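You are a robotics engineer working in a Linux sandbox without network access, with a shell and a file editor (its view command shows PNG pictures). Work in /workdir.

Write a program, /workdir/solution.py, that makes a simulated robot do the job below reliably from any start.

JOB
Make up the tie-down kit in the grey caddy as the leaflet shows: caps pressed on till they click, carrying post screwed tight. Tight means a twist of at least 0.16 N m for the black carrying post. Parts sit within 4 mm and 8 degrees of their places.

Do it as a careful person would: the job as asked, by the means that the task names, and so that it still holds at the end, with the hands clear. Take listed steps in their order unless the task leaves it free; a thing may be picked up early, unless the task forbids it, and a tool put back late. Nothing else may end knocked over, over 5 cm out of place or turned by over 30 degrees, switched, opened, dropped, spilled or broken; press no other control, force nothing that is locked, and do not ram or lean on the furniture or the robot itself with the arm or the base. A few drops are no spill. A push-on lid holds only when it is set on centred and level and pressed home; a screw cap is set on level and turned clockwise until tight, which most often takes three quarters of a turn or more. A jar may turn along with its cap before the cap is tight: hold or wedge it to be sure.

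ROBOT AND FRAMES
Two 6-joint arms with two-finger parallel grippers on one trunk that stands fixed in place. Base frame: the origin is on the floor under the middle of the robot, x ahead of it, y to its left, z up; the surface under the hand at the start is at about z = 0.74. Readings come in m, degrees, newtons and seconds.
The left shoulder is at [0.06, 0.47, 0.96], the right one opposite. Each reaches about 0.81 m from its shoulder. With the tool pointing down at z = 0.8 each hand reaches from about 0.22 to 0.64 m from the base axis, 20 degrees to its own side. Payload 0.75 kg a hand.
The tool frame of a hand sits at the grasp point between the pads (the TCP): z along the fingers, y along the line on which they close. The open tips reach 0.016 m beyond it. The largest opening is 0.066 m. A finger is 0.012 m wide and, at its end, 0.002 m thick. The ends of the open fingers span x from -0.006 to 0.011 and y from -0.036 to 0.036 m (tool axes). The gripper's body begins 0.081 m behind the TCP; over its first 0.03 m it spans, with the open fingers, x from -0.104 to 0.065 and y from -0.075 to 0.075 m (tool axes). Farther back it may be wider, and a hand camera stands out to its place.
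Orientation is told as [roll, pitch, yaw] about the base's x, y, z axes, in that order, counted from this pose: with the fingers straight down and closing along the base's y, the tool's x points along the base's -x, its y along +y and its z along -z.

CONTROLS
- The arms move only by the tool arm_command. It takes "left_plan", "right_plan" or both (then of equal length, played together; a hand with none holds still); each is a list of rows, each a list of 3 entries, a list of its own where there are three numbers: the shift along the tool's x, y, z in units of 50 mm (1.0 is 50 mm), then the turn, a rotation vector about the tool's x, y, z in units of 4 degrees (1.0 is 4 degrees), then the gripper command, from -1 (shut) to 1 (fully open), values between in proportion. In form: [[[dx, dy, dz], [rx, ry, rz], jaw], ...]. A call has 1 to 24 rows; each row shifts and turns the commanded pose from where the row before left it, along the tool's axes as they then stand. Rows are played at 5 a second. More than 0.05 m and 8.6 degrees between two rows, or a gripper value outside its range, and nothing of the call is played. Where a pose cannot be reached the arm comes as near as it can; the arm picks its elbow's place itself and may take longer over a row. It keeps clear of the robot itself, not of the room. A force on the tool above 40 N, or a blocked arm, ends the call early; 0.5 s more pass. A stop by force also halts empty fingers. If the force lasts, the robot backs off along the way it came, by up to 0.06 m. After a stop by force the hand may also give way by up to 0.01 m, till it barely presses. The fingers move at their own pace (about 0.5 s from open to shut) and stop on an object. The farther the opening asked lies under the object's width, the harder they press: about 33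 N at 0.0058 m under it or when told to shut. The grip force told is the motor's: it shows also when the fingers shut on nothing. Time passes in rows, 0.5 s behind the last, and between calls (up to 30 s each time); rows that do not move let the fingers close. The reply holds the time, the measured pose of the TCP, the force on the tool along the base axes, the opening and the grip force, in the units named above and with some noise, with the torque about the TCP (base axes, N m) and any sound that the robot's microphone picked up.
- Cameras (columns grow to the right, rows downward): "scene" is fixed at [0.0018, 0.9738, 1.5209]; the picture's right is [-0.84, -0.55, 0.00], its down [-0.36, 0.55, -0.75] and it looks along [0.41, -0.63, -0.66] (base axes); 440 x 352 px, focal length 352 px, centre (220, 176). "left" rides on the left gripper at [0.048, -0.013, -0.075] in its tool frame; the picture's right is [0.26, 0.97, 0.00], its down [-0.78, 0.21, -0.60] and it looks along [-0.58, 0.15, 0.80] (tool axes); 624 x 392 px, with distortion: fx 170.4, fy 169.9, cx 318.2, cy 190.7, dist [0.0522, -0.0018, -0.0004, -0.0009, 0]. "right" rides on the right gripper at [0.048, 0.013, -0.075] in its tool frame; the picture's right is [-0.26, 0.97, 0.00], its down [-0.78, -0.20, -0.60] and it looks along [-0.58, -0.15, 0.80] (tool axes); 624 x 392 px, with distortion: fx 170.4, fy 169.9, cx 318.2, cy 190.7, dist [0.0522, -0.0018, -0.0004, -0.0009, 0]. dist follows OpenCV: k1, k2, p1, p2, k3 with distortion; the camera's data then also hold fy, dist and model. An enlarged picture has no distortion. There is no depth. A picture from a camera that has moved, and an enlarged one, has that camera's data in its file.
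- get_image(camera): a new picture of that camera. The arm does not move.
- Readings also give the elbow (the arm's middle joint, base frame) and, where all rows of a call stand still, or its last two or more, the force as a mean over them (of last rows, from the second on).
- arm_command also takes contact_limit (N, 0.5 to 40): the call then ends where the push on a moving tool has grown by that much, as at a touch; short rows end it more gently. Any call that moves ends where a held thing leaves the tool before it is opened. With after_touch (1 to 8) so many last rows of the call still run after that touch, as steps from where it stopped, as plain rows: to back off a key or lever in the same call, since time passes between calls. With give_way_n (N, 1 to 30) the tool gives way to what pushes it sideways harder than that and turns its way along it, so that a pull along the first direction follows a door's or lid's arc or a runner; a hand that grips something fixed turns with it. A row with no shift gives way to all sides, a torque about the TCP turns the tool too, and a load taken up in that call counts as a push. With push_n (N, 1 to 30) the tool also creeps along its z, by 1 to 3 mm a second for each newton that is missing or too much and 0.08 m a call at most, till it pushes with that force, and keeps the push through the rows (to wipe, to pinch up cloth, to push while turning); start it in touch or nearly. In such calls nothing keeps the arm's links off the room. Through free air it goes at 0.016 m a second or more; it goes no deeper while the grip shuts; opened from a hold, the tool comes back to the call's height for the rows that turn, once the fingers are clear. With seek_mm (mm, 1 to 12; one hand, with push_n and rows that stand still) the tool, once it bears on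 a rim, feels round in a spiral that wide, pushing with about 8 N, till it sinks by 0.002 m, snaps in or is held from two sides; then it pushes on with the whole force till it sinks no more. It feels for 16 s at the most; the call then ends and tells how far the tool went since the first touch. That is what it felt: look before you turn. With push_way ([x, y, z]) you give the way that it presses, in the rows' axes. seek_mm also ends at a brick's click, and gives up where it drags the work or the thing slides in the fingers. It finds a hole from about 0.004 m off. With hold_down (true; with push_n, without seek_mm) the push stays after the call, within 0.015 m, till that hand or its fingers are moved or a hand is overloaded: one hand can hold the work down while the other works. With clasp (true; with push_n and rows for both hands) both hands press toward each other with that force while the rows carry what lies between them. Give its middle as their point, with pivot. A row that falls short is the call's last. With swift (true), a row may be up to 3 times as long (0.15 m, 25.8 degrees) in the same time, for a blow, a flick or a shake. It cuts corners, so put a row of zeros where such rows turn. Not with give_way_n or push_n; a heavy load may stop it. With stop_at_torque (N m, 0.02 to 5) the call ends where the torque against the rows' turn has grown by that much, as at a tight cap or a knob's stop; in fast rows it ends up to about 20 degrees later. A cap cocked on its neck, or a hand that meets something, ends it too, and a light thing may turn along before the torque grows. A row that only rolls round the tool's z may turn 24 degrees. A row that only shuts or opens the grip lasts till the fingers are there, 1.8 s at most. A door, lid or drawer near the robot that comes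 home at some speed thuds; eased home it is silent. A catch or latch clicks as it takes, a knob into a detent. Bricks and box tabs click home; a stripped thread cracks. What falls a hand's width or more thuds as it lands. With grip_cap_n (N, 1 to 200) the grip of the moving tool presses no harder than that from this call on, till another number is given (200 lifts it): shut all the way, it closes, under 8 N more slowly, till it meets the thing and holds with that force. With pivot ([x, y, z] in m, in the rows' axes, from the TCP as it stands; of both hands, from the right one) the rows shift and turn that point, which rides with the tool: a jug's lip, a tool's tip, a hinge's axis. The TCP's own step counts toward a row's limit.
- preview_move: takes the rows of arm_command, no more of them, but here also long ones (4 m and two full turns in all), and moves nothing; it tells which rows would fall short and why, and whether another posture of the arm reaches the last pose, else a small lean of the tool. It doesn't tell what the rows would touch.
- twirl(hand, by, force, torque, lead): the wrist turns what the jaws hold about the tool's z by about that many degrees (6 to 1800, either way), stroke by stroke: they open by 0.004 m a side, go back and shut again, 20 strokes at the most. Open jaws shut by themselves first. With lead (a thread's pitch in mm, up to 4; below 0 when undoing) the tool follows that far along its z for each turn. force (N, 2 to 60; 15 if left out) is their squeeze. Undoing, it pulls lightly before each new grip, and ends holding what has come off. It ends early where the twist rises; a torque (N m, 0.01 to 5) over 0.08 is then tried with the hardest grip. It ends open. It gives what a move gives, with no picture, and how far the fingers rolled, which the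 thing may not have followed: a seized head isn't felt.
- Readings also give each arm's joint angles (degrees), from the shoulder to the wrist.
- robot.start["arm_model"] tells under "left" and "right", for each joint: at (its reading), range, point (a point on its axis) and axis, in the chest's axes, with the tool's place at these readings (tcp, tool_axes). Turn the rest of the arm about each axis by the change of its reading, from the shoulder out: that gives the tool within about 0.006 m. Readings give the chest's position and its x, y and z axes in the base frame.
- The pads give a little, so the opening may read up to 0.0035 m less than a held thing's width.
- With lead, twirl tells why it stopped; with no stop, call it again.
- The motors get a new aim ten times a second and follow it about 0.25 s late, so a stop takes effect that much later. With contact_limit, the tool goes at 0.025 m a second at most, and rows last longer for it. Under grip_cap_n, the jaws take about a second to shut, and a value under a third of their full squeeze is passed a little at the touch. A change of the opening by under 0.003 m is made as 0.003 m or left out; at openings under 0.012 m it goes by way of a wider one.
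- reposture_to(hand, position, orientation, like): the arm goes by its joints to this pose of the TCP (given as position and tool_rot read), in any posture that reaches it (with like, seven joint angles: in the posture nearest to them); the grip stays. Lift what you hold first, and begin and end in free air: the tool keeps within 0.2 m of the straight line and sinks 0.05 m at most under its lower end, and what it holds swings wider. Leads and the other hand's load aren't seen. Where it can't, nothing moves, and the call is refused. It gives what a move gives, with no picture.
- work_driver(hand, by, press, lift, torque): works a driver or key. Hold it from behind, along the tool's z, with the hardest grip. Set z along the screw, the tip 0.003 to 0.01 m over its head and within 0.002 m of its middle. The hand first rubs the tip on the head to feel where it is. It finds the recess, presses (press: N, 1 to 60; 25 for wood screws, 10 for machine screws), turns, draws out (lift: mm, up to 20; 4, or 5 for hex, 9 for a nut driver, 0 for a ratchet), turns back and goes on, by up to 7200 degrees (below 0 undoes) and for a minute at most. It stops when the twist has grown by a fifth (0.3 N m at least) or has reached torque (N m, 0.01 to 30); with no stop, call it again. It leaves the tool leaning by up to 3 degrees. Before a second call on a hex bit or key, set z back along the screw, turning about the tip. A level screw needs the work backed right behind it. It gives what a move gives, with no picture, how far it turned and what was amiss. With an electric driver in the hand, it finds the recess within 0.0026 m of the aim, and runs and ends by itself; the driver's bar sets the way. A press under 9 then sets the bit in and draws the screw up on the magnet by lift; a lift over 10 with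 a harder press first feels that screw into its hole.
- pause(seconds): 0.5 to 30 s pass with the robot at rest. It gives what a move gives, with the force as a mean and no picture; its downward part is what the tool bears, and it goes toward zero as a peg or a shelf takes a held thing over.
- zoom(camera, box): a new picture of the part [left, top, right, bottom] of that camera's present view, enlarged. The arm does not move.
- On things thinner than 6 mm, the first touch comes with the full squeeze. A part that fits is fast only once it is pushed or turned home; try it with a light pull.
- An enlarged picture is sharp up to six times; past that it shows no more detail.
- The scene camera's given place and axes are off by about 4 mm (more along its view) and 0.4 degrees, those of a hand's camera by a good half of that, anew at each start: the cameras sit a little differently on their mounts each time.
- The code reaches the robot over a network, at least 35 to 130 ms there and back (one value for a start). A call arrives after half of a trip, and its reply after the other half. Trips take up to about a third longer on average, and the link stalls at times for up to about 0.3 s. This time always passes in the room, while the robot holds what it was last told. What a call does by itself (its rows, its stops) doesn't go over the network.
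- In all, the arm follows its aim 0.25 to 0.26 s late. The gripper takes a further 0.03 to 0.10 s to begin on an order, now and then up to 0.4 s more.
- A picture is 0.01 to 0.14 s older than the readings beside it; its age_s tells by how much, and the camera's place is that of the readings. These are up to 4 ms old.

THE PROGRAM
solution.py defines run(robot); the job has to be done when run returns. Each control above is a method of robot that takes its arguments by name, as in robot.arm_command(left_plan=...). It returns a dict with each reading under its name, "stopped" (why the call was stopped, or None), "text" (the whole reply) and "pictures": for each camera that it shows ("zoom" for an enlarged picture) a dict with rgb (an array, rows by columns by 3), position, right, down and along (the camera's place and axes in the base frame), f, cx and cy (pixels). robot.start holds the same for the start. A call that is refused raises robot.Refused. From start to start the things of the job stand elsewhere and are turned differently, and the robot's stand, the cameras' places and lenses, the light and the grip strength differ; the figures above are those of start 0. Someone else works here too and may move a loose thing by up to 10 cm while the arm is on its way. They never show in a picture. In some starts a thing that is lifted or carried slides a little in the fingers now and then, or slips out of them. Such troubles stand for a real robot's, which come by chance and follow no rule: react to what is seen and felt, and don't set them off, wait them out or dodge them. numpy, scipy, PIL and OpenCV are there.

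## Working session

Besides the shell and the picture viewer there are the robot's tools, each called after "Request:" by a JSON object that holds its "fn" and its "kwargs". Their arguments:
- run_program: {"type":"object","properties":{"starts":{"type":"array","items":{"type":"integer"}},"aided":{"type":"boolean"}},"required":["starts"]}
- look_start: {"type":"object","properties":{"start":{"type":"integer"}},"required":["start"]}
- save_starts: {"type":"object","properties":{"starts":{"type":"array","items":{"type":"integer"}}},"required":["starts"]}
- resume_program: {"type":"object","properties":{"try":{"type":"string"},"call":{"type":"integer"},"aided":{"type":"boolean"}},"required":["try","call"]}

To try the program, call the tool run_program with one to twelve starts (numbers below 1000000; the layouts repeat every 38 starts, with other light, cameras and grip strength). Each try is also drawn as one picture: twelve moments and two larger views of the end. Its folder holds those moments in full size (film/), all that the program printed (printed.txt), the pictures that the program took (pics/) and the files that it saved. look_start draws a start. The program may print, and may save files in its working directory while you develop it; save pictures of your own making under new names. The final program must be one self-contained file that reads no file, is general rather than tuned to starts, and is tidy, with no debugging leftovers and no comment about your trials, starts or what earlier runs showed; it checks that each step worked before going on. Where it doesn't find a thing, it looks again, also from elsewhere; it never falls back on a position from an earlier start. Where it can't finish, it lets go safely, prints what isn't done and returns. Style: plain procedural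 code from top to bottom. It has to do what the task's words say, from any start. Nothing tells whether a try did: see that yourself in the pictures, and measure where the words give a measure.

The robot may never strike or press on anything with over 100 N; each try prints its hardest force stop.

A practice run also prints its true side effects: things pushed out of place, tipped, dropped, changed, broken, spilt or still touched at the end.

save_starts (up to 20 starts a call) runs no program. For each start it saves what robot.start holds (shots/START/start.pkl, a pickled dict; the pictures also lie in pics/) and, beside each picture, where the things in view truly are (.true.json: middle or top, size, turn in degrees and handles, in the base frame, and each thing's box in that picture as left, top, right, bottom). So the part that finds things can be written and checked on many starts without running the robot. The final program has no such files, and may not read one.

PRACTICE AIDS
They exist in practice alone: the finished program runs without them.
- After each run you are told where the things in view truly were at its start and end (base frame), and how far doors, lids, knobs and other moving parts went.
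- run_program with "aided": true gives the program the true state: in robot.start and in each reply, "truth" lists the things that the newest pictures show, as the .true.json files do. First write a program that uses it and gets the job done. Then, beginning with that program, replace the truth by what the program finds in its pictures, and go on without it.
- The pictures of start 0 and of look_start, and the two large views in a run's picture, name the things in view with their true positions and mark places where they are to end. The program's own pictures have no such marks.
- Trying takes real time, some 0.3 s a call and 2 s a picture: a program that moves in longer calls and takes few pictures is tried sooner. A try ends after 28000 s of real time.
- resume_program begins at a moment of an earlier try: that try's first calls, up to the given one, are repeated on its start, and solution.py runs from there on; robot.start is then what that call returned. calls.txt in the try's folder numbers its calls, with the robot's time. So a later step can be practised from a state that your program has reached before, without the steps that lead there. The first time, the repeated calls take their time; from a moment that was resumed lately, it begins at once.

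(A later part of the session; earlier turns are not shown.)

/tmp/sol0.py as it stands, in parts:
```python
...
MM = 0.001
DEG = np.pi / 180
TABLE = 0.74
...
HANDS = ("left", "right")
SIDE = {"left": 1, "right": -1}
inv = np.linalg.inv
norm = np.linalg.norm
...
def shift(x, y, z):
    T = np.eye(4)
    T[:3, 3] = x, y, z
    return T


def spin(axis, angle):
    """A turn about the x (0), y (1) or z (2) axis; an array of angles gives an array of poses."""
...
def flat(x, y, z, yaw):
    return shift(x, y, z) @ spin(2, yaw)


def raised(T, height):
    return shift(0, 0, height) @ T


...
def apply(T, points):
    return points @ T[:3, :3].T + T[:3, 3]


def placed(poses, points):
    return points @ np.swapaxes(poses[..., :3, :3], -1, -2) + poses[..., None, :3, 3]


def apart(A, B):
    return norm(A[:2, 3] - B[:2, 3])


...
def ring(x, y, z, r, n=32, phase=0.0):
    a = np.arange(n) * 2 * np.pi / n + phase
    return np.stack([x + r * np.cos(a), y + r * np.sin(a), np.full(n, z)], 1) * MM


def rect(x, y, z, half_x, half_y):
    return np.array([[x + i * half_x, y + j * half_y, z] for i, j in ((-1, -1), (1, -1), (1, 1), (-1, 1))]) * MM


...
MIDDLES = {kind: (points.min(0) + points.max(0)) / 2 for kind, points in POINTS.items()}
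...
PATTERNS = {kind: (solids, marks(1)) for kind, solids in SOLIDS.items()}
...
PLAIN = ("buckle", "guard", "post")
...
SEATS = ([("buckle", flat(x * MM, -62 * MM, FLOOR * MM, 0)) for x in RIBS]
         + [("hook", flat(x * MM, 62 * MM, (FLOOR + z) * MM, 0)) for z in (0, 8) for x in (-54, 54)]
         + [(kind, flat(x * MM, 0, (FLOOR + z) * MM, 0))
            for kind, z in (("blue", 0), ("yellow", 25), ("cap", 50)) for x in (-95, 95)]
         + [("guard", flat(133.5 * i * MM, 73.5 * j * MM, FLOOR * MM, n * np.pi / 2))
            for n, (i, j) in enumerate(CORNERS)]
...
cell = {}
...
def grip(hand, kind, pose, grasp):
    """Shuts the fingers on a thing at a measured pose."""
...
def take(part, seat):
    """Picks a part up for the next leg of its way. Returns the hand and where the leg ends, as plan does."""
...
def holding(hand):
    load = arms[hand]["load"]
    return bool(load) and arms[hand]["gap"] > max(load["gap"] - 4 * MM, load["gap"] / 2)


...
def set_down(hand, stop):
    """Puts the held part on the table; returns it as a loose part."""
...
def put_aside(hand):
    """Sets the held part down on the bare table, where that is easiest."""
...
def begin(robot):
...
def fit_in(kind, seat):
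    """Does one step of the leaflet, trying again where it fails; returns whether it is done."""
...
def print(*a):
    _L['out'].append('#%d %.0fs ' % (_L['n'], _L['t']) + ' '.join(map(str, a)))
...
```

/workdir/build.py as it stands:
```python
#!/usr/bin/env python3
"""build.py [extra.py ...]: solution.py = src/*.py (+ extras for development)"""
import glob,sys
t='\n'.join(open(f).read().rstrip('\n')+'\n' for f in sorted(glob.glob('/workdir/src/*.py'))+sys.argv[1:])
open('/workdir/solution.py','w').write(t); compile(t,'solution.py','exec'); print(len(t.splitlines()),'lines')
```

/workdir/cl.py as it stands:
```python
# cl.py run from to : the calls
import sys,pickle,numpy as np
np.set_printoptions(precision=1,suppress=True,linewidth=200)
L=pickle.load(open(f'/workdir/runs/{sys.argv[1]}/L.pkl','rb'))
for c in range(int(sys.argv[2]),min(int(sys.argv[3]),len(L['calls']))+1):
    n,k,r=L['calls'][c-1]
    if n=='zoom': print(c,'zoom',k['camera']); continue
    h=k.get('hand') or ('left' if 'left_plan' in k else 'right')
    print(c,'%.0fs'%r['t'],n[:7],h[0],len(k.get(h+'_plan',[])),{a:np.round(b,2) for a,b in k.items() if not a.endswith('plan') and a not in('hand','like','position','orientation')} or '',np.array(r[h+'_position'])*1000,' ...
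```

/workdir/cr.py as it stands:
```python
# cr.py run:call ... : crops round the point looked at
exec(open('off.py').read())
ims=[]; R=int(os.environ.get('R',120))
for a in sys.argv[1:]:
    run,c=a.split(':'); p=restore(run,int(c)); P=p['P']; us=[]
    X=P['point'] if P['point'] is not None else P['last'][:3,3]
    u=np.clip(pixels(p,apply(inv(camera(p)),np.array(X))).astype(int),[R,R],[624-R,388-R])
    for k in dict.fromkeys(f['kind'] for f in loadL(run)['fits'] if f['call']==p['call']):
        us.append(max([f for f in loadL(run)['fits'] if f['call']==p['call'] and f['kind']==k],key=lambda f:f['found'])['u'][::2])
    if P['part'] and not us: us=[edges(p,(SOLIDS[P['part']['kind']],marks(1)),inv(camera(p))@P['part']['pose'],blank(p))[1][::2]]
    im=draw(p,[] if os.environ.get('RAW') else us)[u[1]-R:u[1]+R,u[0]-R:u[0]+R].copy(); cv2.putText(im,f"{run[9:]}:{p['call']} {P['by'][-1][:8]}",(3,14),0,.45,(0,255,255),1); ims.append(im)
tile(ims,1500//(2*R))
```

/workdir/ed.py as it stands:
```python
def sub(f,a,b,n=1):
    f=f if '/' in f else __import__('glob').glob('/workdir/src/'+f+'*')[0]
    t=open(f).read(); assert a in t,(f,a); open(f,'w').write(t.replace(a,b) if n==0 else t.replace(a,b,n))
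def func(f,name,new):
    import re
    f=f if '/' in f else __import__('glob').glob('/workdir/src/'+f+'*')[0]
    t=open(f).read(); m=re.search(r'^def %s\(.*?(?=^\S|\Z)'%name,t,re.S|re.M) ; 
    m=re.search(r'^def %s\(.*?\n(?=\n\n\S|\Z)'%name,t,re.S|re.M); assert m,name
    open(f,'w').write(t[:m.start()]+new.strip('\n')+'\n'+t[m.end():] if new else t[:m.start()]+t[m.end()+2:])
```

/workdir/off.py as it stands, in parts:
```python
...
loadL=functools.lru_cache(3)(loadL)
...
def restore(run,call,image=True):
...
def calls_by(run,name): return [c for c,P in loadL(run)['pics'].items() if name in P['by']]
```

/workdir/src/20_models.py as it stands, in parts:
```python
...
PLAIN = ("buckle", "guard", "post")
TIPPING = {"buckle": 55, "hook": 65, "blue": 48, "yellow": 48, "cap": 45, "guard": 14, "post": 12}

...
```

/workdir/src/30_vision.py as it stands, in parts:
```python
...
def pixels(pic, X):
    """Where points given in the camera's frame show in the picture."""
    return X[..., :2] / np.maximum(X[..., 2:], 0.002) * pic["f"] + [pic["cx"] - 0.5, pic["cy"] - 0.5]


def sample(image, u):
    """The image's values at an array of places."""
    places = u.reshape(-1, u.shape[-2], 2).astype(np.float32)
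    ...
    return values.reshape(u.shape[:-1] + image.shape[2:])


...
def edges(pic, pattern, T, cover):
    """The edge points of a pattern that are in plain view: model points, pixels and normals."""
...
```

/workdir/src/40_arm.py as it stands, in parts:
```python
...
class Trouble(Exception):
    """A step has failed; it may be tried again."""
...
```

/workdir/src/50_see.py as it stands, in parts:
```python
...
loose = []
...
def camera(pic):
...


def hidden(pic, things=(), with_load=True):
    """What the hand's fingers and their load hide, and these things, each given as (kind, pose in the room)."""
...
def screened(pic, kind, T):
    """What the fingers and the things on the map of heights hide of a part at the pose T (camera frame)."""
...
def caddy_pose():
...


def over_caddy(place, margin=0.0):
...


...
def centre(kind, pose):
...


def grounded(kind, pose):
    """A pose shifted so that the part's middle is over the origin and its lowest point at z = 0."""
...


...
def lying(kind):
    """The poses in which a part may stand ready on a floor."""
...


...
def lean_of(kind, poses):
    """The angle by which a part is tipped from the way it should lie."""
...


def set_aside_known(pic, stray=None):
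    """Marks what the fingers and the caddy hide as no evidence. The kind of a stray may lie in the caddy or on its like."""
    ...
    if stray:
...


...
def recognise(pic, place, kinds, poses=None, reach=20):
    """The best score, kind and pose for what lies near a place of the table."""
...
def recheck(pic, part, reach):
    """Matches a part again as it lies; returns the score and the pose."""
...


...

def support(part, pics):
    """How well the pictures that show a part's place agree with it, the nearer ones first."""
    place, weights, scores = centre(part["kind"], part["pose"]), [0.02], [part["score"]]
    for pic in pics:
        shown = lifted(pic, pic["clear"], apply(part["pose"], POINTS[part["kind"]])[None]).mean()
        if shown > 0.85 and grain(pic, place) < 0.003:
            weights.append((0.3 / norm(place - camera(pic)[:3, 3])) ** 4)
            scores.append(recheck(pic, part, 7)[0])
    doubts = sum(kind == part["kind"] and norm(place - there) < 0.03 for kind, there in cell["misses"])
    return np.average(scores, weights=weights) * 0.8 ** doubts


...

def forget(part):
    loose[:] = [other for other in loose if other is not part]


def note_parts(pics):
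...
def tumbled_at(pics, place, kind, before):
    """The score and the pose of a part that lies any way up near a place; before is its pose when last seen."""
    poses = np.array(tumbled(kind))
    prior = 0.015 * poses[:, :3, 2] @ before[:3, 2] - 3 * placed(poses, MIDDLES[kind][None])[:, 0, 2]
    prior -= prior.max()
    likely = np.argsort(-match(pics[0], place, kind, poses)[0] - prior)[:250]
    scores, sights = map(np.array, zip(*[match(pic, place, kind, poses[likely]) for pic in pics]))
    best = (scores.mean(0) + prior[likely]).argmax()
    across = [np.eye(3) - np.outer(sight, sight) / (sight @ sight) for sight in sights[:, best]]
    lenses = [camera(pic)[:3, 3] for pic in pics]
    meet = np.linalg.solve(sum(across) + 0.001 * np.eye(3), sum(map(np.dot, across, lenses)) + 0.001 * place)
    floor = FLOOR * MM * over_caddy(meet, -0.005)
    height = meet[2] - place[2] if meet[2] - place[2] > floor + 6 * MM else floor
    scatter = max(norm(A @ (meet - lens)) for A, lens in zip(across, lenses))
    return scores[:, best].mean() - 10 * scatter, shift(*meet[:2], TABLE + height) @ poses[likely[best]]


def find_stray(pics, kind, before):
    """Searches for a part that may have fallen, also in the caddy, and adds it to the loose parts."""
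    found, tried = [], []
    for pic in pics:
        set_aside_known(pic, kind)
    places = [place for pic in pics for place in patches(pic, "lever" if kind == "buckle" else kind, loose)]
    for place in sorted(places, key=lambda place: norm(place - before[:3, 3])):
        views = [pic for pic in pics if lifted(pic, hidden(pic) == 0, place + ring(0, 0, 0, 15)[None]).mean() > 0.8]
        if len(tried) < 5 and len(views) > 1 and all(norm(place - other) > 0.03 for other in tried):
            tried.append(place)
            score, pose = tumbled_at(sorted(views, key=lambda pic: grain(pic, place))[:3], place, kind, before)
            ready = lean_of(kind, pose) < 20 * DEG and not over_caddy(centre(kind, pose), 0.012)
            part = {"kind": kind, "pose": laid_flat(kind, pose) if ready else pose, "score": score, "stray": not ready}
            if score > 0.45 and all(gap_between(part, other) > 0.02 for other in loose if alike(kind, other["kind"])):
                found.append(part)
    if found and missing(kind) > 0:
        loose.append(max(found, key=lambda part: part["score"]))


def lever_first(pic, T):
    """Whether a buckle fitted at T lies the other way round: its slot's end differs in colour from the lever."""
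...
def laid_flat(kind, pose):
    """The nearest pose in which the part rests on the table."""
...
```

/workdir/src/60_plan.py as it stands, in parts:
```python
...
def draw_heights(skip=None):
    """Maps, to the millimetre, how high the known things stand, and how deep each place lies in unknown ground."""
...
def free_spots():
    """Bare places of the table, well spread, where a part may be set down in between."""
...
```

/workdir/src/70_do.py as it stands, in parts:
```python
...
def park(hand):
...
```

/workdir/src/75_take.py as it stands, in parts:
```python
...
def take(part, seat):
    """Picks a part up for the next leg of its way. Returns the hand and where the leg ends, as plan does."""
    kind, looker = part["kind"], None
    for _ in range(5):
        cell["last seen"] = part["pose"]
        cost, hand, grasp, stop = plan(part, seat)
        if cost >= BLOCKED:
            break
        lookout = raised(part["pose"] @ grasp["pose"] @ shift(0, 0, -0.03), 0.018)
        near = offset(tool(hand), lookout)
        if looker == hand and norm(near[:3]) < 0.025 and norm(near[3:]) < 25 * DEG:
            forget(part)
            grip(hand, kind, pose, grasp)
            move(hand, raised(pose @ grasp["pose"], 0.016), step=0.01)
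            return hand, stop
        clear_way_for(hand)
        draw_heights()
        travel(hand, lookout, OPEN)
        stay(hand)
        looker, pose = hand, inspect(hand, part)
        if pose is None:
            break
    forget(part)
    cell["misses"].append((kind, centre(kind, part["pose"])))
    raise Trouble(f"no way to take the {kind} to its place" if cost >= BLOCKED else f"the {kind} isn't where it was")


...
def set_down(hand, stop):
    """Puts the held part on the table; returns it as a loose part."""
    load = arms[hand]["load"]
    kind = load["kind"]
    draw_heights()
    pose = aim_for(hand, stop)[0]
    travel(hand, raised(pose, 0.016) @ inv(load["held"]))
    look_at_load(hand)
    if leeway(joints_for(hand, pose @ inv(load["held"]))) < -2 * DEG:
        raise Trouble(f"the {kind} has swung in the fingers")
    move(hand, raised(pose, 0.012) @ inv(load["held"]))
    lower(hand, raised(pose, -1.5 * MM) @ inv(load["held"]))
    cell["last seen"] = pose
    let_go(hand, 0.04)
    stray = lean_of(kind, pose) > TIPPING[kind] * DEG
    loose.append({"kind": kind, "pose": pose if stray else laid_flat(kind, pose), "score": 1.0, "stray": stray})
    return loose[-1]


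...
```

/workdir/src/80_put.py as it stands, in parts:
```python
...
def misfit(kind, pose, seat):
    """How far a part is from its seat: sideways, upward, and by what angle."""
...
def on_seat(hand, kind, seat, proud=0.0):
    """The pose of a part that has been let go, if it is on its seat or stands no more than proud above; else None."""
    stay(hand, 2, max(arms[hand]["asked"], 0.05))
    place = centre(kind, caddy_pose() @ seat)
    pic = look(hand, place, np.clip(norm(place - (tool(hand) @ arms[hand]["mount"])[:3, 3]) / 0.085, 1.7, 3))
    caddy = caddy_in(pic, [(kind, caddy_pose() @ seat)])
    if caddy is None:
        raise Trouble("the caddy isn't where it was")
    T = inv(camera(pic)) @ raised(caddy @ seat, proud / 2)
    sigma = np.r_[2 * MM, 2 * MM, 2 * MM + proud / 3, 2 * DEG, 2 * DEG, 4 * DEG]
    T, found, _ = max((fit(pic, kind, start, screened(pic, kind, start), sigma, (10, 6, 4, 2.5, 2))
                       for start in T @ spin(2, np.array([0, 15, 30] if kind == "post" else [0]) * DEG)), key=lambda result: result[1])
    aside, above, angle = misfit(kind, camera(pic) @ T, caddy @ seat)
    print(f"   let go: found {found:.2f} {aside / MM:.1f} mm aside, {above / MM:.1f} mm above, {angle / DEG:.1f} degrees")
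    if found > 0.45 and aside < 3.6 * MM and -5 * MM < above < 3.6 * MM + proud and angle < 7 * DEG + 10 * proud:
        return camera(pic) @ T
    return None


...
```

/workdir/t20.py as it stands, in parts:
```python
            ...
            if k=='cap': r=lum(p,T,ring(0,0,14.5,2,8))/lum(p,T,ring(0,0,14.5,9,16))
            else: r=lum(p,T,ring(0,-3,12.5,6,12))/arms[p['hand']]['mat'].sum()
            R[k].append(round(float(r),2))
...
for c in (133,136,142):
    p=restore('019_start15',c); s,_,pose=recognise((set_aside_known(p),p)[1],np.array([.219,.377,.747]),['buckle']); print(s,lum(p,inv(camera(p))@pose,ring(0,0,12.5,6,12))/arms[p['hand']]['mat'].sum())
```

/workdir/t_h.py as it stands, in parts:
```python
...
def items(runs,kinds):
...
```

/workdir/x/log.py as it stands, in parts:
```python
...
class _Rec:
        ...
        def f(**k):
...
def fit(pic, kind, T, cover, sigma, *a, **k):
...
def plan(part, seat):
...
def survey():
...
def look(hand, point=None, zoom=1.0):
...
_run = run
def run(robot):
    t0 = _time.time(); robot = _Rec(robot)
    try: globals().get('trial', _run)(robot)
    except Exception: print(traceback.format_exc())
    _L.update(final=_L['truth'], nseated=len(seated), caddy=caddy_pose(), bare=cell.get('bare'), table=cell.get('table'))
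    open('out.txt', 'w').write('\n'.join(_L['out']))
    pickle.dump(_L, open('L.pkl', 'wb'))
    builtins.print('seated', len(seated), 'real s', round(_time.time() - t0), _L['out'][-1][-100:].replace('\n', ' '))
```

```bash
cd /workdir && sed -i "s|else: r=lum(p,T,ring(0,-3,12.5,6,12))/arms\[p\['hand'\]\]\['mat'\].sum()|else: r=lum(p,T,ring(0,-3,12.5,6,12))/lum(p,T,np.vstack([rect(0,0,13.7,15.1,y) for y in (3,9,15)]))|; s|print(s,lum(p,inv(camera(p))@pose,ring(0,0,12.5,6,12))/arms\[p\['hand'\]\]\['mat'\].sum())|T=inv(camera(p))@pose; print(s,lum(p,T,ring(0,-3,12.5,6,12))/lum(p,T,np.vstack([rect(0,0,13.7,15.1,y) for y in (3,9,15)])))|" t20.py; python3 t20.py | tail -4; cat >> t20.py <<'E'
FL=shift(0,0,.008)@spin(0,np.pi); out=[]
for run in ['021_start0','021_start12','021_start21','021_start17','021_start25','021_start29']:
    L=loadL(run)
    for c,P in L.get('pics',{}).items():
        if P['part'] and P['part']['kind']=='hook' and not P['part']['stray']:
            p=restore(run,c); set_aside_known(p); pl=centre('hook',P['part']['pose'])
            out.append('%.2f/%.2f'%(recognise(p,pl,['hook'])[0],recognise(p,pl,['hook'],[grounded('hook',x@FL) for x in lying('hook')])[0]))
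print(*out)
E
python3 t20.py | tail -1
```

```text
buckle [0.27, 0.3, 0.3, 0.31, 0.31, 0.31, 0.32, 0.33, 0.34, 0.34, 0.34, 0.34, 0.35, 0.35, 0.35, 0.35, 0.35, 0.35, 0.36, 0.36, 0.36, 0.36, 0.36, 0.37, 0.37, 0.37, 0.37, 0.38, 0.38, 0.38, 0.39, 0.39, 0.39, 0.39, 0.39, 0.39, 0.39, 0.4, 0.4, 0.4, 0.4, 0.4, 0.4, 0.4, 0.4, 0.41, 0.41, 0.41, 0.41, 0.41, 0.41, 0.41, 0.41, 0.42, 0.42, 0.42, 0.42, 0.42, 0.43, 0.43, 0.43, 0.43, 0.43, 0.44, 0.44, 0.44, 0.44, 0.44, 0.44, 0.45, 0.45, 0.45, 0.45, 0.45, 0.46, 0.47, 0.47, 0.49, 0.49, 0.5]
0.7573623 1.092017
0.7351115 1.1762214
0.5781456 2.4290056
0.83/0.65 0.65/0.52 0.80/0.62 0.89/0.68 0.83/0.61 0.86/0.64 0.78/0.58 0.89/0.67 0.84/0.66 0.90/0.67 0.78/0.56 0.88/0.65 0.80/0.62 0.87/0.65 0.87/0.66 0.89/0.67 0.86/0.68 0.87/0.68 0.83/0.64 0.82/0.62 0.83/0.63 0.88/0.66 0.88/0.66 0.88/0.66 0.81/0.64 0.88/0.66 0.82/0.63 0.88/0.68 0.77/0.57 0.69/0.52 0.85/0.68 0.83/0.67 0.81/0.66 0.88/0.66 0.88/0.66 0.74/0.53 0.64/0.50 0.88/0.68 0.86/0.66 0.80/0.58 0.82/0.62 0.88/0.66 0.83/0.61 0.84/0.65 0.65/0.50 0.81/0.58 0.88/0.67 0.87/0.64 0.86/0.67
```

```bash
cd /workdir && python3 - <<'E'
from ed import *
sub('20','''TIPPING = {''','''FLIPS = {kind: shift(0, 0, 2 * MIDDLES[kind][2]) @ spin(1, np.pi) for kind in ("buckle", "hook", "cap")}
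TIPPING = {''')
sub('50','''    doubts = sum(kind == part["kind"] and norm(place - there) < 0.03 for kind, there in cell["misses"])
    return np.average(scores, weights=weights) * 0.8 ** doubts
''','''    return np.average(scores, weights=weights) * 0.8 ** len(misses(part["kind"], place))
''')
sub('50','''def support(part, pics):''','''def misses(kind, place):
    """The poses near a place in which a part of this kind was reached for in vain."""
    return [part["pose"] for part in cell["misses"] if part["kind"] == kind and norm(centre(kind, part["pose"]) - place) < 0.03]


def support(part, pics):''')
sub('50','''    prior = 0.015 * poses[:, :3, 2] @ before[:3, 2] - 3 * placed(poses, MIDDLES[kind][None])[:, 0, 2]
    prior -= prior.max()
''','''    axes, propped = poses[:, :3, 2], over_caddy(place, 0.035) or any(apart(shift(*place), part["pose"]) < 0.06 for part in loose)
    prior = 0.02 * axes @ before[:3, 2] - 3 * placed(poses, MIDDLES[kind][None])[:, 0, 2]
    prior -= prior.max() + 0.12 * (np.abs(np.abs(axes[:, 2]) - 0.5) < 0.49) * (not propped)
    prior -= 0.06 * sum(np.abs(axes @ pose[:3, 2]) > 0.9 for pose in misses(kind, place))
''')
sub('50','''            ready = lean_of(kind, pose) < 20 * DEG and not over_caddy(centre(kind, pose), 0.012)
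''','''            ready = np.sin(lean_of(kind, pose)) < 0.3 and not over_caddy(centre(kind, pose), 0.012)
''')
func('50','inspect','''
def shows_underside(pic, kind, T):
    """Whether a cap fitted at T shows its hole, or a buckle a bright plate instead of its dark lever."""
    spots = {"cap": (ring(0, 0, 14.5, 2, 8), ring(0, 0, 14.5, 9, 16)),
             "buckle": (ring(0, -3, 12.5, 6, 12), np.vstack([rect(0, 0, 13.7, 15.1, y) for y in (3, 9, 15)]))}[kind]
    inner, outer = (np.median(sample(pic["smooth"], pixels(pic, apply(T, points))[None]).sum(-1)) for points in spots)
    return (inner < 0.72 * outer) == (kind == "cap")


def inspect(hand, part):
    """A loose part's pose as this hand finds it in a close picture; None if it isn't where it was."""
    pic = look(hand, centre(part["kind"], part["pose"]), 1.9)
    set_aside_known(pic, part["stray"] and part["kind"])
    if part["stray"]:
        score, part["pose"] = recheck(pic, part, 10)
        return part["pose"] if score > 0.35 else None
    kind = "guard top" if part["kind"] == "guard" else part["kind"]
    poses = lying(part["kind"]) + [grounded(kind, pose @ FLIPS[kind]) for pose in lying("hook") if kind == "hook"]
    place = centre(kind, part["pose"])
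    score, _, pose = recognise(pic, place, [kind], poses)
    if score > 0.2 and norm(centre(kind, pose) - place) > 0.02:
        place = centre(kind, pose)
        score, _, pose = recognise(pic, place, [kind], poses)
    if score < 0.35 or kind in PLAIN and score < recognise(pic, place, PLAIN)[0] - 0.08:
        return None
    view, cover = inv(camera(pic)), hidden(pic)
    sigma = np.r_[5 * MM, 5 * MM, 1.5 * MM, 0.5 * DEG, 0.5 * DEG, 8 * DEG]
    fits = []
    for start in pose @ spin(2, np.array([0, 15, 30] if kind == "post" else [0]) * DEG):
        level = inv(start) @ shift(*centre(kind, start))
        fits.append(fit(pic, kind, view @ start, cover, sigma, (10, 7, 4, 2.5, 2), level))
    T, found, _ = max(fits, key=lambda result: result[1])
    if kind == "buckle" and lever_first(pic, T):
        T, found, _ = fit(pic, kind, T @ spin(2, np.pi), cover, sigma, (6, 4, 2.5, 2), level)
    if kind in ("buckle", "cap") and score > 0.55 and shows_underside(pic, kind, T):
        T, found = T @ FLIPS[kind], max(found, score)
    pose = camera(pic) @ T
    stray = pose[2, 2] < -0.5
    part.update(pose=pose if stray else laid_flat(kind, pose), score=max(score, found), stray=stray)
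    above = (centre(kind, pose) - centre(kind, part["pose"]))[2]
    return raised(part["pose"], above) if found > 0.25 and score + found > 0.9 else None
''')
sub('75','''            forget(part)
            grip(hand, kind, pose, grasp)
''','''            forget(part)
            cell["misses"] += [part] * bool(part["stray"])
            grip(hand, kind, pose, grasp)
''')
sub('75','''    cell["misses"].append((kind, centre(kind, part["pose"])))
''','''    cell["misses"].append(part)
''')
sub('75','''    stray = lean_of(kind, pose) > TIPPING[kind] * DEG
    loose.append({"kind": kind, "pose": pose if stray else laid_flat(kind, pose), "score": 1.0, "stray": stray})
''','''    if lean_of(kind, pose) > TIPPING[kind] * DEG:
        raise Trouble(f"the {kind} isn't upright yet")
    loose.append({"kind": kind, "pose": laid_flat(kind, pose), "score": 1.0, "stray": False})
''')
func('90','run','''
def withdraw():
    """Sets down what is still held and takes both hands clear."""
    for hand in HANDS:
        with suppress(Trouble, cell["robot"].Refused):
            if holding(hand):
                put_aside(hand)
        with suppress(Trouble, cell["robot"].Refused):
            park(hand)


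def run(robot):
    begin(robot)
    for _ in range(3):
        with suppress(Trouble, robot.Refused):
            survey()
            cell["last seen"] = caddy_pose()
            break
    for kind, seat in SEATS:
        if "last seen" not in cell or not fit_in(kind, seat):
            break
    withdraw()
    left = [kind for kind, _ in SEATS[len(seated):]]
    print("Not done: " + ", ".join(left) if left else "The kit is made up.")
''')
E
sed -i "s/_L\['out'\]\[-1\]\[-100:\]/_L['out'][-1][-60:]/" x/log.py
cat > t21.py <<'E'
# on_seat for guards: true and empty seats
exec(open('off.py').read())
pos=[];neg=[]
for run in ['021_start0','021_start12','021_start21','021_start17','021_start25','021_start29']:
    L=loadL(run)
    for c in calls_by(run,'on_seat'):
        P=L['pics'][c]; n=len(P['seated']); cad=[f for f in L['fits'] if f['call']==c and f['kind']=='caddy']
        if not cad: continue
        p=restore(run,c); draw_heights(); caddy=camera(p)@cad[-1]['T']
        for k in range(14,18):
            if k<n: continue
            seat=SEATS[k][1]; T=inv(camera(p))@caddy@seat; cover=screened(p,'guard',T)
            if len(edges(p,PATTERNS['guard'],T,cover)[0])<(15 if k==n else 80): continue
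            T2,found,_=fit(p,'guard',T,cover,np.r_[2*MM,2*MM,2*MM,2*DEG,2*DEG,4*DEG],(10,6,4,2.5,2))
            a,z,an=misfit('guard',camera(p)@T2,caddy@seat)
            (pos if k==n else neg).append('%.2f/%.0f/%.0f/%.0f'%(found,a/MM,z/MM,an/DEG))
print('pos',*sorted(pos)); print('neg',*sorted(neg))
E
python3 t21.py
```

```text
pos 0.47/1/4/6 0.49/1/4/6 0.53/1/-2/1 0.59/0/-3/5 0.60/0/0/2 0.65/0/-2/2 0.67/0/-1/2 0.75/1/-2/1 0.76/1/-2/1 0.78/1/-1/1 0.79/1/-1/1 0.79/1/-1/2 0.83/0/-0/2 0.83/2/-3/1 0.85/0/-2/1 0.91/1/-2/1 0.92/1/-1/1 0.93/1/-2/1 0.94/1/-2/0 0.95/1/-4/1 0.96/1/-2/1 0.96/1/-2/1 0.96/1/-3/1 0.97/0/-2/1 0.97/1/-1/1 0.97/1/-2/1 0.97/1/-2/1 0.97/1/-3/1 0.99/1/-3/1 0.99/2/-0/1 0.99/2/-1/1
neg 0.00/0/-0/0 0.00/0/-0/0 0.00/0/0/0 0.00/0/0/0 0.00/0/0/0 0.02/0/-0/1 0.02/1/0/1 0.02/1/1/1 0.03/0/0/1 0.07/3/2/2 0.07/3/2/2 0.07/3/2/3 0.08/2/1/2 0.08/2/2/5 0.08/3/3/2 0.09/3/2/2 0.09/3/2/3 0.09/3/3/0 0.10/2/2/2 0.10/2/2/3 0.10/3/3/2 0.10/4/4/1 0.11/1/-1/1 0.11/3/3/2 0.11/4/3/1 0.12/3/3/2 0.12/3/3/2 0.13/2/-1/2 0.13/3/-2/5 0.13/3/3/2 0.13/3/3/2 0.13/3/3/2 0.14/2/2/3 0.14/4/1/6 0.14/4/4/0 0.14/4/4/0 0.14/4/4/1 0.14/5/3/2 0.15/2/2/3 0.15/2/2/3 0.15/4/4/0 0.16/3/4/0 0.16/4/4/2 0.17/1/0/2 0.17/2/2/3 0.17/4/1/4 0.17/4/4/1 0.17/6/2/3 0.18/1/1/3 0.18/3/2/4 0.19/3/2/4 0.19/3/2/4 0.19/3/5/3 0.19/5/3/1 0.20/4/2/5 0.20/5/3/1 0.20/5/3/1 0.21/1/3/1 0.21/5/3/4 0.21/6/-0/3 0.22/5/4/5 0.23/1/2/1 0.24/2/2/4 0.24/3/0/6 0.25/2/-0/4 0.25/2/-0/5 0.25/2/3/1 0.28/5/3/1 0.28/5/3/2 0.30/5/3/1 0.30/6/1/3 0.30/8/1/4 0.33/2/3/7 0.39/5/3/1 0.43/3/-0/3 0.44/3/-0/3 0.50/9/-4/3
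```

```bash
cd /workdir && python3 - <<'E'
from ed import *
sub('80','''    if found > 0.45 and aside < 3.6 * MM and -5 * MM < above < 3.6 * MM + proud and angle < 7 * DEG + 10 * proud:''',
'''    slack = proud + 2 * MM * (kind == "guard")
    if found > 0.42 and aside < 3.6 * MM and -5.5 * MM < above < 3.6 * MM + slack and angle < 7 * DEG + 10 * slack:''')
E
cat > x/flip.py <<'E'
_fetch, _lean, _done = fetch, lean_of, set()
def fetch(kind, seat):
    global lean_of
    if kind in _done or kind not in FLIPS: return _fetch(kind, seat)
    _done.add(kind)
    part = min([p for p in loose if p['kind'] == kind], key=lambda part: plan(part, seat)[0])
    hand, stop = take(part, seat)
    spot = min(free_spots(), key=lambda s: norm(s - [.4, .3 * SIDE[hand]]))
    part = set_down(hand, flat(*spot, TABLE, 0) if stop is None else stop)
    part['stray'] = True
    lean_of = lambda k, p: np.pi - _lean(k, p)
    try:
        hand, stop = take(part, seat); part = set_down(hand, stop); forget(part)
    finally:
        lean_of = _lean; print('FLIPPED', kind, cell['last seen'][2, 2])
    raise Trouble('flipped')
def trial(robot):
    SEATS[:] = [SEATS[i] for i in (1, 4, 8, 10, 12)]
    global missing
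    full = {'buckle': 3, 'hook': 3, 'blue': 1, 'yellow': 1, 'cap': 1, 'guard': 4, 'post': 1}
    _m = missing
    missing = lambda kind: _m(kind) + full[kind]
    _run(robot)
E
python3 build.py x/log.py x/flip.py
```

```text
2053 lines
```

Request:
{"fn": "run_program", "kwargs": {"starts": [3,25], "aided": true}}

```text
start 3: the program ran to its end; ended at 703 s after 425 calls; force stops 0; side effects: none; picture: runs/022_start3/film.png
truly, at the start (base frame, m): grey strap caddy middle [0.341, 0.273, 0.775], turned -171.0 degrees; black corner guard middle [0.562, 0.616, 0.762], turned -13.0 degrees; blue strap coil middle [0.363, 0.684, 0.752], turned -47.0 degrees; red strap hook middle [0.446, 0.074, 0.744], turned 43.0 degrees; cam buckle middle [0.355, -0.162, 0.747], turned -107.0 degrees; black corner guard middle [0.393, 0.452, 0.762], turned 177.0 degrees; blue strap coil middle [0.556, 0.51, 0.752], turned -95.0 degrees; red strap hook middle [0.239, -0.13, 0.744], turned -58.0 degrees; cam buckle middle [0.336, -0.316, 0.747], turned -73.0 degrees; black corner guard middle [0.256, 0.46, 0.762], turned -35.0 degrees; yellow strap coil middle [0.409, 0.558, 0.752], turned -98.0 degrees; red strap hook middle [0.363, -0.048, 0.744], turned 72.0 degrees; cam buckle middle [0.486, -0.072, 0.747], turned 3.0 degrees; black corner guard middle [0.308, 0.545, 0.762], turned 23.0 degrees; yellow strap coil middle [0.675, 0.49, 0.752], turned 53.0 degrees; red strap hook middle [0.542, -0.302, 0.744], turned 48.0 degrees
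truly, at the end (base frame, m): grey strap caddy middle [0.341, 0.273, 0.775], turned -171.0 degrees; black corner guard middle [0.562, 0.616, 0.762], turned -13.0 degrees; blue strap coil middle [0.363, 0.684, 0.752], turned -47.0 degrees; red strap hook middle [0.404, 0.22, 0.752], turned -171.0 degrees; cam buckle middle [0.355, -0.162, 0.747], turned -107.0 degrees; black corner guard middle [0.393, 0.452, 0.762], turned 177.0 degrees; blue strap coil middle [0.434, 0.288, 0.76], turned -131.0 degrees; red strap hook middle [0.239, -0.13, 0.744], turned -58.0 degrees; cam buckle middle [0.356, 0.339, 0.755], turned -171.0 degrees; black corner guard middle [0.256, 0.46, 0.762], turned -35.0 degrees; yellow strap coil middle [0.434, 0.287, 0.785], turned -135.0 degrees; red strap hook middle [0.363, -0.048, 0.744], turned 72.0 degrees; cam buckle middle [0.486, -0.072, 0.747], turned 3.0 degrees; black corner guard middle [0.308, 0.545, 0.762], turned 23.0 degrees; yellow strap coil middle [0.675, 0.49, 0.752], turned 53.0 degrees; red strap hook middle [0.542, -0.302, 0.744], turned 48.0 degrees
seated 5 real s 486 #425 703s The kit is made up.

start 25: the program ran to its end; ended at 705 s after 437 calls; force stops 0; side effects: none; picture: runs/022_start25/film.png
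truly, at the start (base frame, m): grey strap caddy middle [0.503, 0.04, 0.775], turned -91.0 degrees; black corner guard middle [0.423, 0.265, 0.762], turned 142.0 degrees; blue strap coil middle [0.56, 0.293, 0.752], turned -2.0 degrees; red strap hook middle [0.506, -0.473, 0.744], turned -148.0 degrees; cam buckle middle [0.301, -0.292, 0.747], turned 163.0 degrees; black corner guard middle [0.243, 0.393, 0.762], turned 121.0 degrees; blue strap coil middle [0.334, 0.336, 0.752], turned -83.0 degrees; red strap hook middle [0.394, -0.271, 0.744], turned -62.0 degrees; cam buckle middle [0.607, -0.206, 0.747], turned 59.0 degrees; black corner guard middle [0.533, 0.551, 0.762], turned 27.0 degrees; yellow strap coil middle [0.63, 0.469, 0.752], turned -136.0 degrees; red strap hook middle [0.524, -0.198, 0.744], turned 104.0 degrees; cam buckle middle [0.307, -0.002, 0.747], turned -137.0 degrees; black corner guard middle [0.369, 0.545, 0.762], turned -39.0 degrees; yellow strap coil middle [0.375, 0.417, 0.752], turned -80.0 degrees; red strap hook middle [0.572, -0.344, 0.744], turned -63.0 degrees
truly, at the end (base frame, m): grey strap caddy middle [0.502, 0.04, 0.775], turned -91.0 degrees; black corner guard middle [0.423, 0.265, 0.762], turned 142.0 degrees; blue strap coil middle [0.56, 0.293, 0.752], turned -2.0 degrees; red strap hook middle [0.245, -0.029, 0.744], turned 87.0 degrees; cam buckle middle [0.301, -0.292, 0.747], turned 163.0 degrees; black corner guard middle [0.243, 0.393, 0.762], turned 121.0 degrees; blue strap coil middle [0.503, 0.135, 0.76], turned -100.0 degrees; red strap hook middle [0.394, -0.271, 0.744], turned -62.0 degrees; cam buckle middle [0.607, -0.206, 0.747], turned 59.0 degrees; black corner guard middle [0.533,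 0.551, 0.762], turned 27.0 degrees; yellow strap coil middle [0.63, 0.469, 0.752], turned -136.0 degrees; red strap hook middle [0.566, 0.093, 0.752], turned -90.0 degrees; cam buckle middle [0.44, 0.066, 0.755], turned -91.0 degrees; black corner guard middle [0.369, 0.545, 0.762], turned -39.0 degrees; yellow strap coil middle [0.503, 0.135, 0.785], turned -111.0 degrees; red strap hook middle [0.572, -0.344, 0.744], turned -63.0 degrees
seated 5 real s 534 #437 705s The kit is made up.
```

```bash
cd /workdir; python3 lg.py 022_start3 85 999 -p; echo; python3 lg.py 022_start25 85 999 -p
```

```text
96 survey [342 272 188] blu | 96 plan buckle [333 -319 747 ] cost 2.8 right w34 tilt 1 stop [280 -44] | 100 plan buckle [335 -318 747 ] cost 2.9 right w34 tilt 1 stop [280 -44] | 115 plan buckle [280 -44 747] STRAY cost 27 left w37 tilt 28 stop [276 -49] | 122 plan buckle [283 -36 747 ] STRAY cost 27 right w37 tilt 20 stop [274 -40] | 128 plan buckle [280 -44 747 ] STRAY cost 27 left w37 tilt 28 stop [276 -49] | 135 plan buckle [282 -35 747 ] STRAY cost 27 right w37 tilt 20 stop [274 -40] | 141 plan buckle [280 -44 747 ] STRAY cost 27 left w37 tilt 28 stop [276 -49] | 148 FLIPPED buckle 1.0 | 148 buckle isn't where it was | 163 stray? buckle 0.79 [283 -42 747 ] lean 1 out [([281, -0.04 747], -39, 0)] | 163 plan buckle [283 -42 747 ] cost 0.5 left w34 tilt 10 | 167 plan buckle [281 -38 747 ] cost 0.3 left w34 tilt 1 | 172 plan buckle [281 -40 747 ] cost 0.4 left w34 tilt 1 | 188 buckle: 1.3a 2.0z 1.7d | 192 ok? 0.77 0.6a -0.8z 0.3d | 192 plan hook [446 72 743] cost 0.4 left w8 tilt 10 | 196 plan hook [447 72 744 ] cost 0.4 left w8 tilt 10 | 212 plan hook [483 456 744 ] STRAY cost 27 left w11 tilt 42 stop [484 452 ] | 216 plan hook [486 456 744 ] STRAY cost 27 left w11 tilt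 42 stop [484 452 ] | 232 FLIPPED hook -0.05233595624294386 | 232 hook isn't upright yet | 248 stray? hook 0.85 [473 437 743] lean 1 out [([47 438 744], 2, 0)] | 248 plan hook [473 437 744 ] cost 0.5 left w8 tilt 10 | 253 plan hook [475 436 744 ] cost 0.5 left w8 tilt 10 | 269 hook: 0.4a 1.8z 1.0d | 273 ok? 0.96 0.8a 1.0z 0.9d | 273 plan blue [562 507 752] cost 0.0 left w54 tilt 1 | 277 plan blue [560 506 752] cost 0.0 left w54 tilt 1 | 293 blue: 1.1a 1.6z 0.2d | 297 ok? 0.74 1.0a 0.5z 0.6d | 297 plan yellow [415 559 752] cost 0.0 left w54 tilt 1 | 301 plan yellow [413 557 752] cost 0.0 left w54 tilt 1 | 315 yellow: 0.2a 0.6z 0.4d | 319 ok? 0.93 0.2a 0.4z 0.9d | 319 plan cap [552 314 747] cost 0.2 left w30 tilt 10 | 323 plan cap [551 315 747] cost 0.2 left w30 tilt 10 | 336 plan cap [432 92 747] STRAY cost 27 left w33 tilt 35 stop [428 85] | 341 plan cap [428 91 747] STRAY cost 27 left w33 tilt 35 stop [428 85] | 356 FLIPPED cap 0.22495105434386503 | 356 cap isn't upright yet | 371 stray? cap 0.79 [433 96 755 ] lean 90 out [] | 371 plan cap [433 96 755 ] STRAY cost 4.5 left w33 tilt 42 stop [523 64 ] | 375 plan cap [433 96 755 ] STRAY cost 4.5 left w33 tilt 42 stop [523 64 ] | 391 plan cap [524 64 747] cost 0.8 left w30 tilt 20 | 396 plan cap [524 64 747] cost 0.8 left w30 tilt 20 | 411 cap: 0.7a 3.0z 0.6d | 415 ok? 0.92 0.4a 3.1z 1.0d | 420 ! {'heard': 'snap'} | 423 ok? 0.92 0.8a 0.4z 1.1d | 425 The kit is made up.

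96 survey [499 31 268] blu | 96 plan buckle [304 -6.1 747 ] cost 0.5 left w34 tilt 1 | 102 plan buckle [304 -6.2 747 ] cost 0.3 left w34 tilt 10 | 107 grip missed the buckle | 122 stray? buckle 0.73 [353 -27 747 ] lean 1 out [([359, -0.024 747], -137, 0)] | 122 plan buckle [355 -30 747 ] cost 0.9 left w34 tilt 1 | 126 plan buckle [355 -29 747 ] cost 0.4 left w34 tilt 10 | 143 buckle: 1.3a 1.3z 0.4d | 147 ok? 0.76 1.0a -1.9z 1.3d | 147 plan hook [497 -480 743] cost 5.1 right w8 tilt 1 stop [264 16] | 153 plan hook [495 -479 744 ] cost 5.1 right w8 tilt 1 stop [264 16] | 169 plan hook [264 16 744 ] STRAY cost 27 left w11 tilt 35 stop [260 14] | 175 plan hook [265 16 744 ] STRAY cost 27 left w11 tilt 35 stop [260 14] | 189 FLIPPED hook 0.01745240643728365 | 189 hook isn't upright yet | 204 stray? hook 0.76 [241 -33 743] lean 1 out [([245, -0.029 744], 87, 0)] | 204 plan hook [517 -205 743] cost 5.5 right w8 tilt 1 stop [332 16] | 210 plan hook [517 -205 744 ] cost 5.6 right w8 tilt 1 stop [332 16] | 227 plan hook [331 16 744 ] cost 2.7 left w28 tilt 20 | 233 plan hook [332 17 744 ] cost 2.7 left w28 tilt 20 | 248 hook: 1.1a 3.7z 1.0d | 252 ok? 0.92 0.7a 1.2z 1.7d | 252 plan blue [335 330 752] cost 0.2 left w54 tilt 1 | 256 plan blue [335 329 752] cost 0.2 left w54 tilt 1 | 272 blue: 0.8a 0.2z 0.3d | 276 ok? 0.77 0.2a 0.3z 0.8d | 276 plan yellow [377 412 752] cost 0.1 left w54 tilt 1 | 280 plan yellow [378 410 752] cost 0.1 left w54 tilt 1 | 294 yellow: 0.6a 1.0z 0.3d | 298 ok? 0.89 0.3a -0.2z 0.6d | 298 plan cap [302 110 747] cost 0.0 left w30 tilt 1 | 302 plan cap [301 109 747] cost 0.0 left w30 tilt 1 | 316 plan cap [360 360 747] STRAY cost 26 left w33 tilt 42 stop [356 353] | 320 FLIPPED cap 1.0 | 320 cap isn't where it was | 335 stray? cap 0.83 [360 359 755 ] lean 90 out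 [] | 335 plan cap [360 359 755 ] STRAY cost 4.7 left w33 tilt 28 stop [388 416] | 339 plan cap [360 359 755 ] STRAY cost 4.7 left w33 tilt 28 stop [388 416] | 357 plan cap [388 416 747] cost 0.0 left w30 tilt 1 | 362 plan cap [380 412 747] cost 0.0 left w30 tilt 1 | 367 grip missed the cap | 382 stray? cap 0.80 [384 407 755 ] lean 90 out [] | 382 plan cap [384 407 755 ] STRAY cost 4.6 left w33 tilt 42 stop [392 412] | 386 plan cap [386 407 755 ] STRAY cost 4.5 left w33 tilt 49 stop [392 412] | 404 plan cap [392 412 747] cost 0.0 left w30 tilt 1 | 409 plan cap [392 409 747] cost 0.0 left w30 tilt 1 | 423 cap: 0.1a 2.6z 0.3d | 427 ok? 0.86 0.4a 2.3z 0.5d | 431 ! {'heard': 'snap', 'stopped in row 3 (left hand)': "the force on the tool changed by as much as was asked | 435 ok? 0.89 0.7a 0.7z 0.6d | 437 The kit is made up.
```

```bash
cd /workdir && R=90 python3 cr.py 022_start25:302 022_start25:311 022_start25:320 022_start25:339 022_start25:352 022_start25:362 022_start25:386 022_start25:399 022_start25:409 022_start3:341 022_start3:351 022_start3:375 022_start3:386 022_start3:396 022_start3:227 022_start25:184; python3 cl.py 022_start25 303 319
```

```text
303 502s arm_com l 3  [306.2 114.2 779.1] F [0.2, 1.5, 1.2] Tz 0.02 gap 42.7 0.1 
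304 504s arm_com l 3  [305.9 114.2 770.4] F [-0.7, 1.3, 2.2] Tz 0.03 gap 42.7 0.0 
305 505s arm_com l 5 {'contact_limit': np.int64(12)} [305.4 113.7 755.4] F [-0.7, 1.6, 2.2] Tz 0.02 gap 42.7 0.1 
306 507s arm_com l 3  [306.6 113.1 755.5] F [-0.4, 0.9, 8.4] Tz -0.02 gap 28.0 30.1 
307 508s arm_com l 4  [306.8 112.4 773.1] F [1.8, -4.0, -3.3] Tz 0.01 gap 28.0 30.0 
308 512s arm_com l 17  [361.9 365.  773.5] F [3.1, -1.2, -4.1] Tz 0.03 gap 28.0 29.9 
309 513s repostu l 0  [361.8 365.2 773.6] F [2.8, -0.4, -2.7] Tz -0.01 gap 28.0 29.7 
310 514s arm_com l 1  [361.7 365.2 773.6] F [2.9, -0.8, -2.3] Tz -0.06 gap 28.0 30.2 
311 zoom left
312 515s arm_com l 2  [361.6 365.2 768.7] F [1.1, -1.1, 2.3] Tz -0.02 gap 28.0 30.6 
313 516s arm_com l 5 {'contact_limit': np.int64(12)} [361.2 364.1 756.7] F [-0.5, 1.0, 10.3] Tz 0.02 gap 28.0 29.5 
314 517s arm_com l 2 {'contact_limit': np.int64(12)} [361.3 364.1 756.7] F [-0.5, -1.2, 11.9] Tz 0.03 gap 27.6 30.1 
315 518s arm_com l 3  [360.3 363.6 755.4] F [-2.8, -1.9, 10.8] Tz -0.02 gap 34.3 1.8 
316 520s arm_com l 7  [360.5 365.  795.4] F [-0.8, -0.4, -3.1] Tz -0.03 gap 33.9 0.0 
317 524s arm_com l 14  [386.9 375.1 794.5] F [-3.9, -0.2, 2.8] Tz -0.04 gap 65.8 0.0 
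318 525s repostu l 0  [386.9 375.2 794.3] F [-4.1, 0.3, 1.2] Tz -0.04 gap 65.8 0.0 
319 526s arm_com l 1  [387.  375.2 794.2] F [-4.8, 1.1, 1.7] Tz -0.04 gap 65.8 0.0 
```

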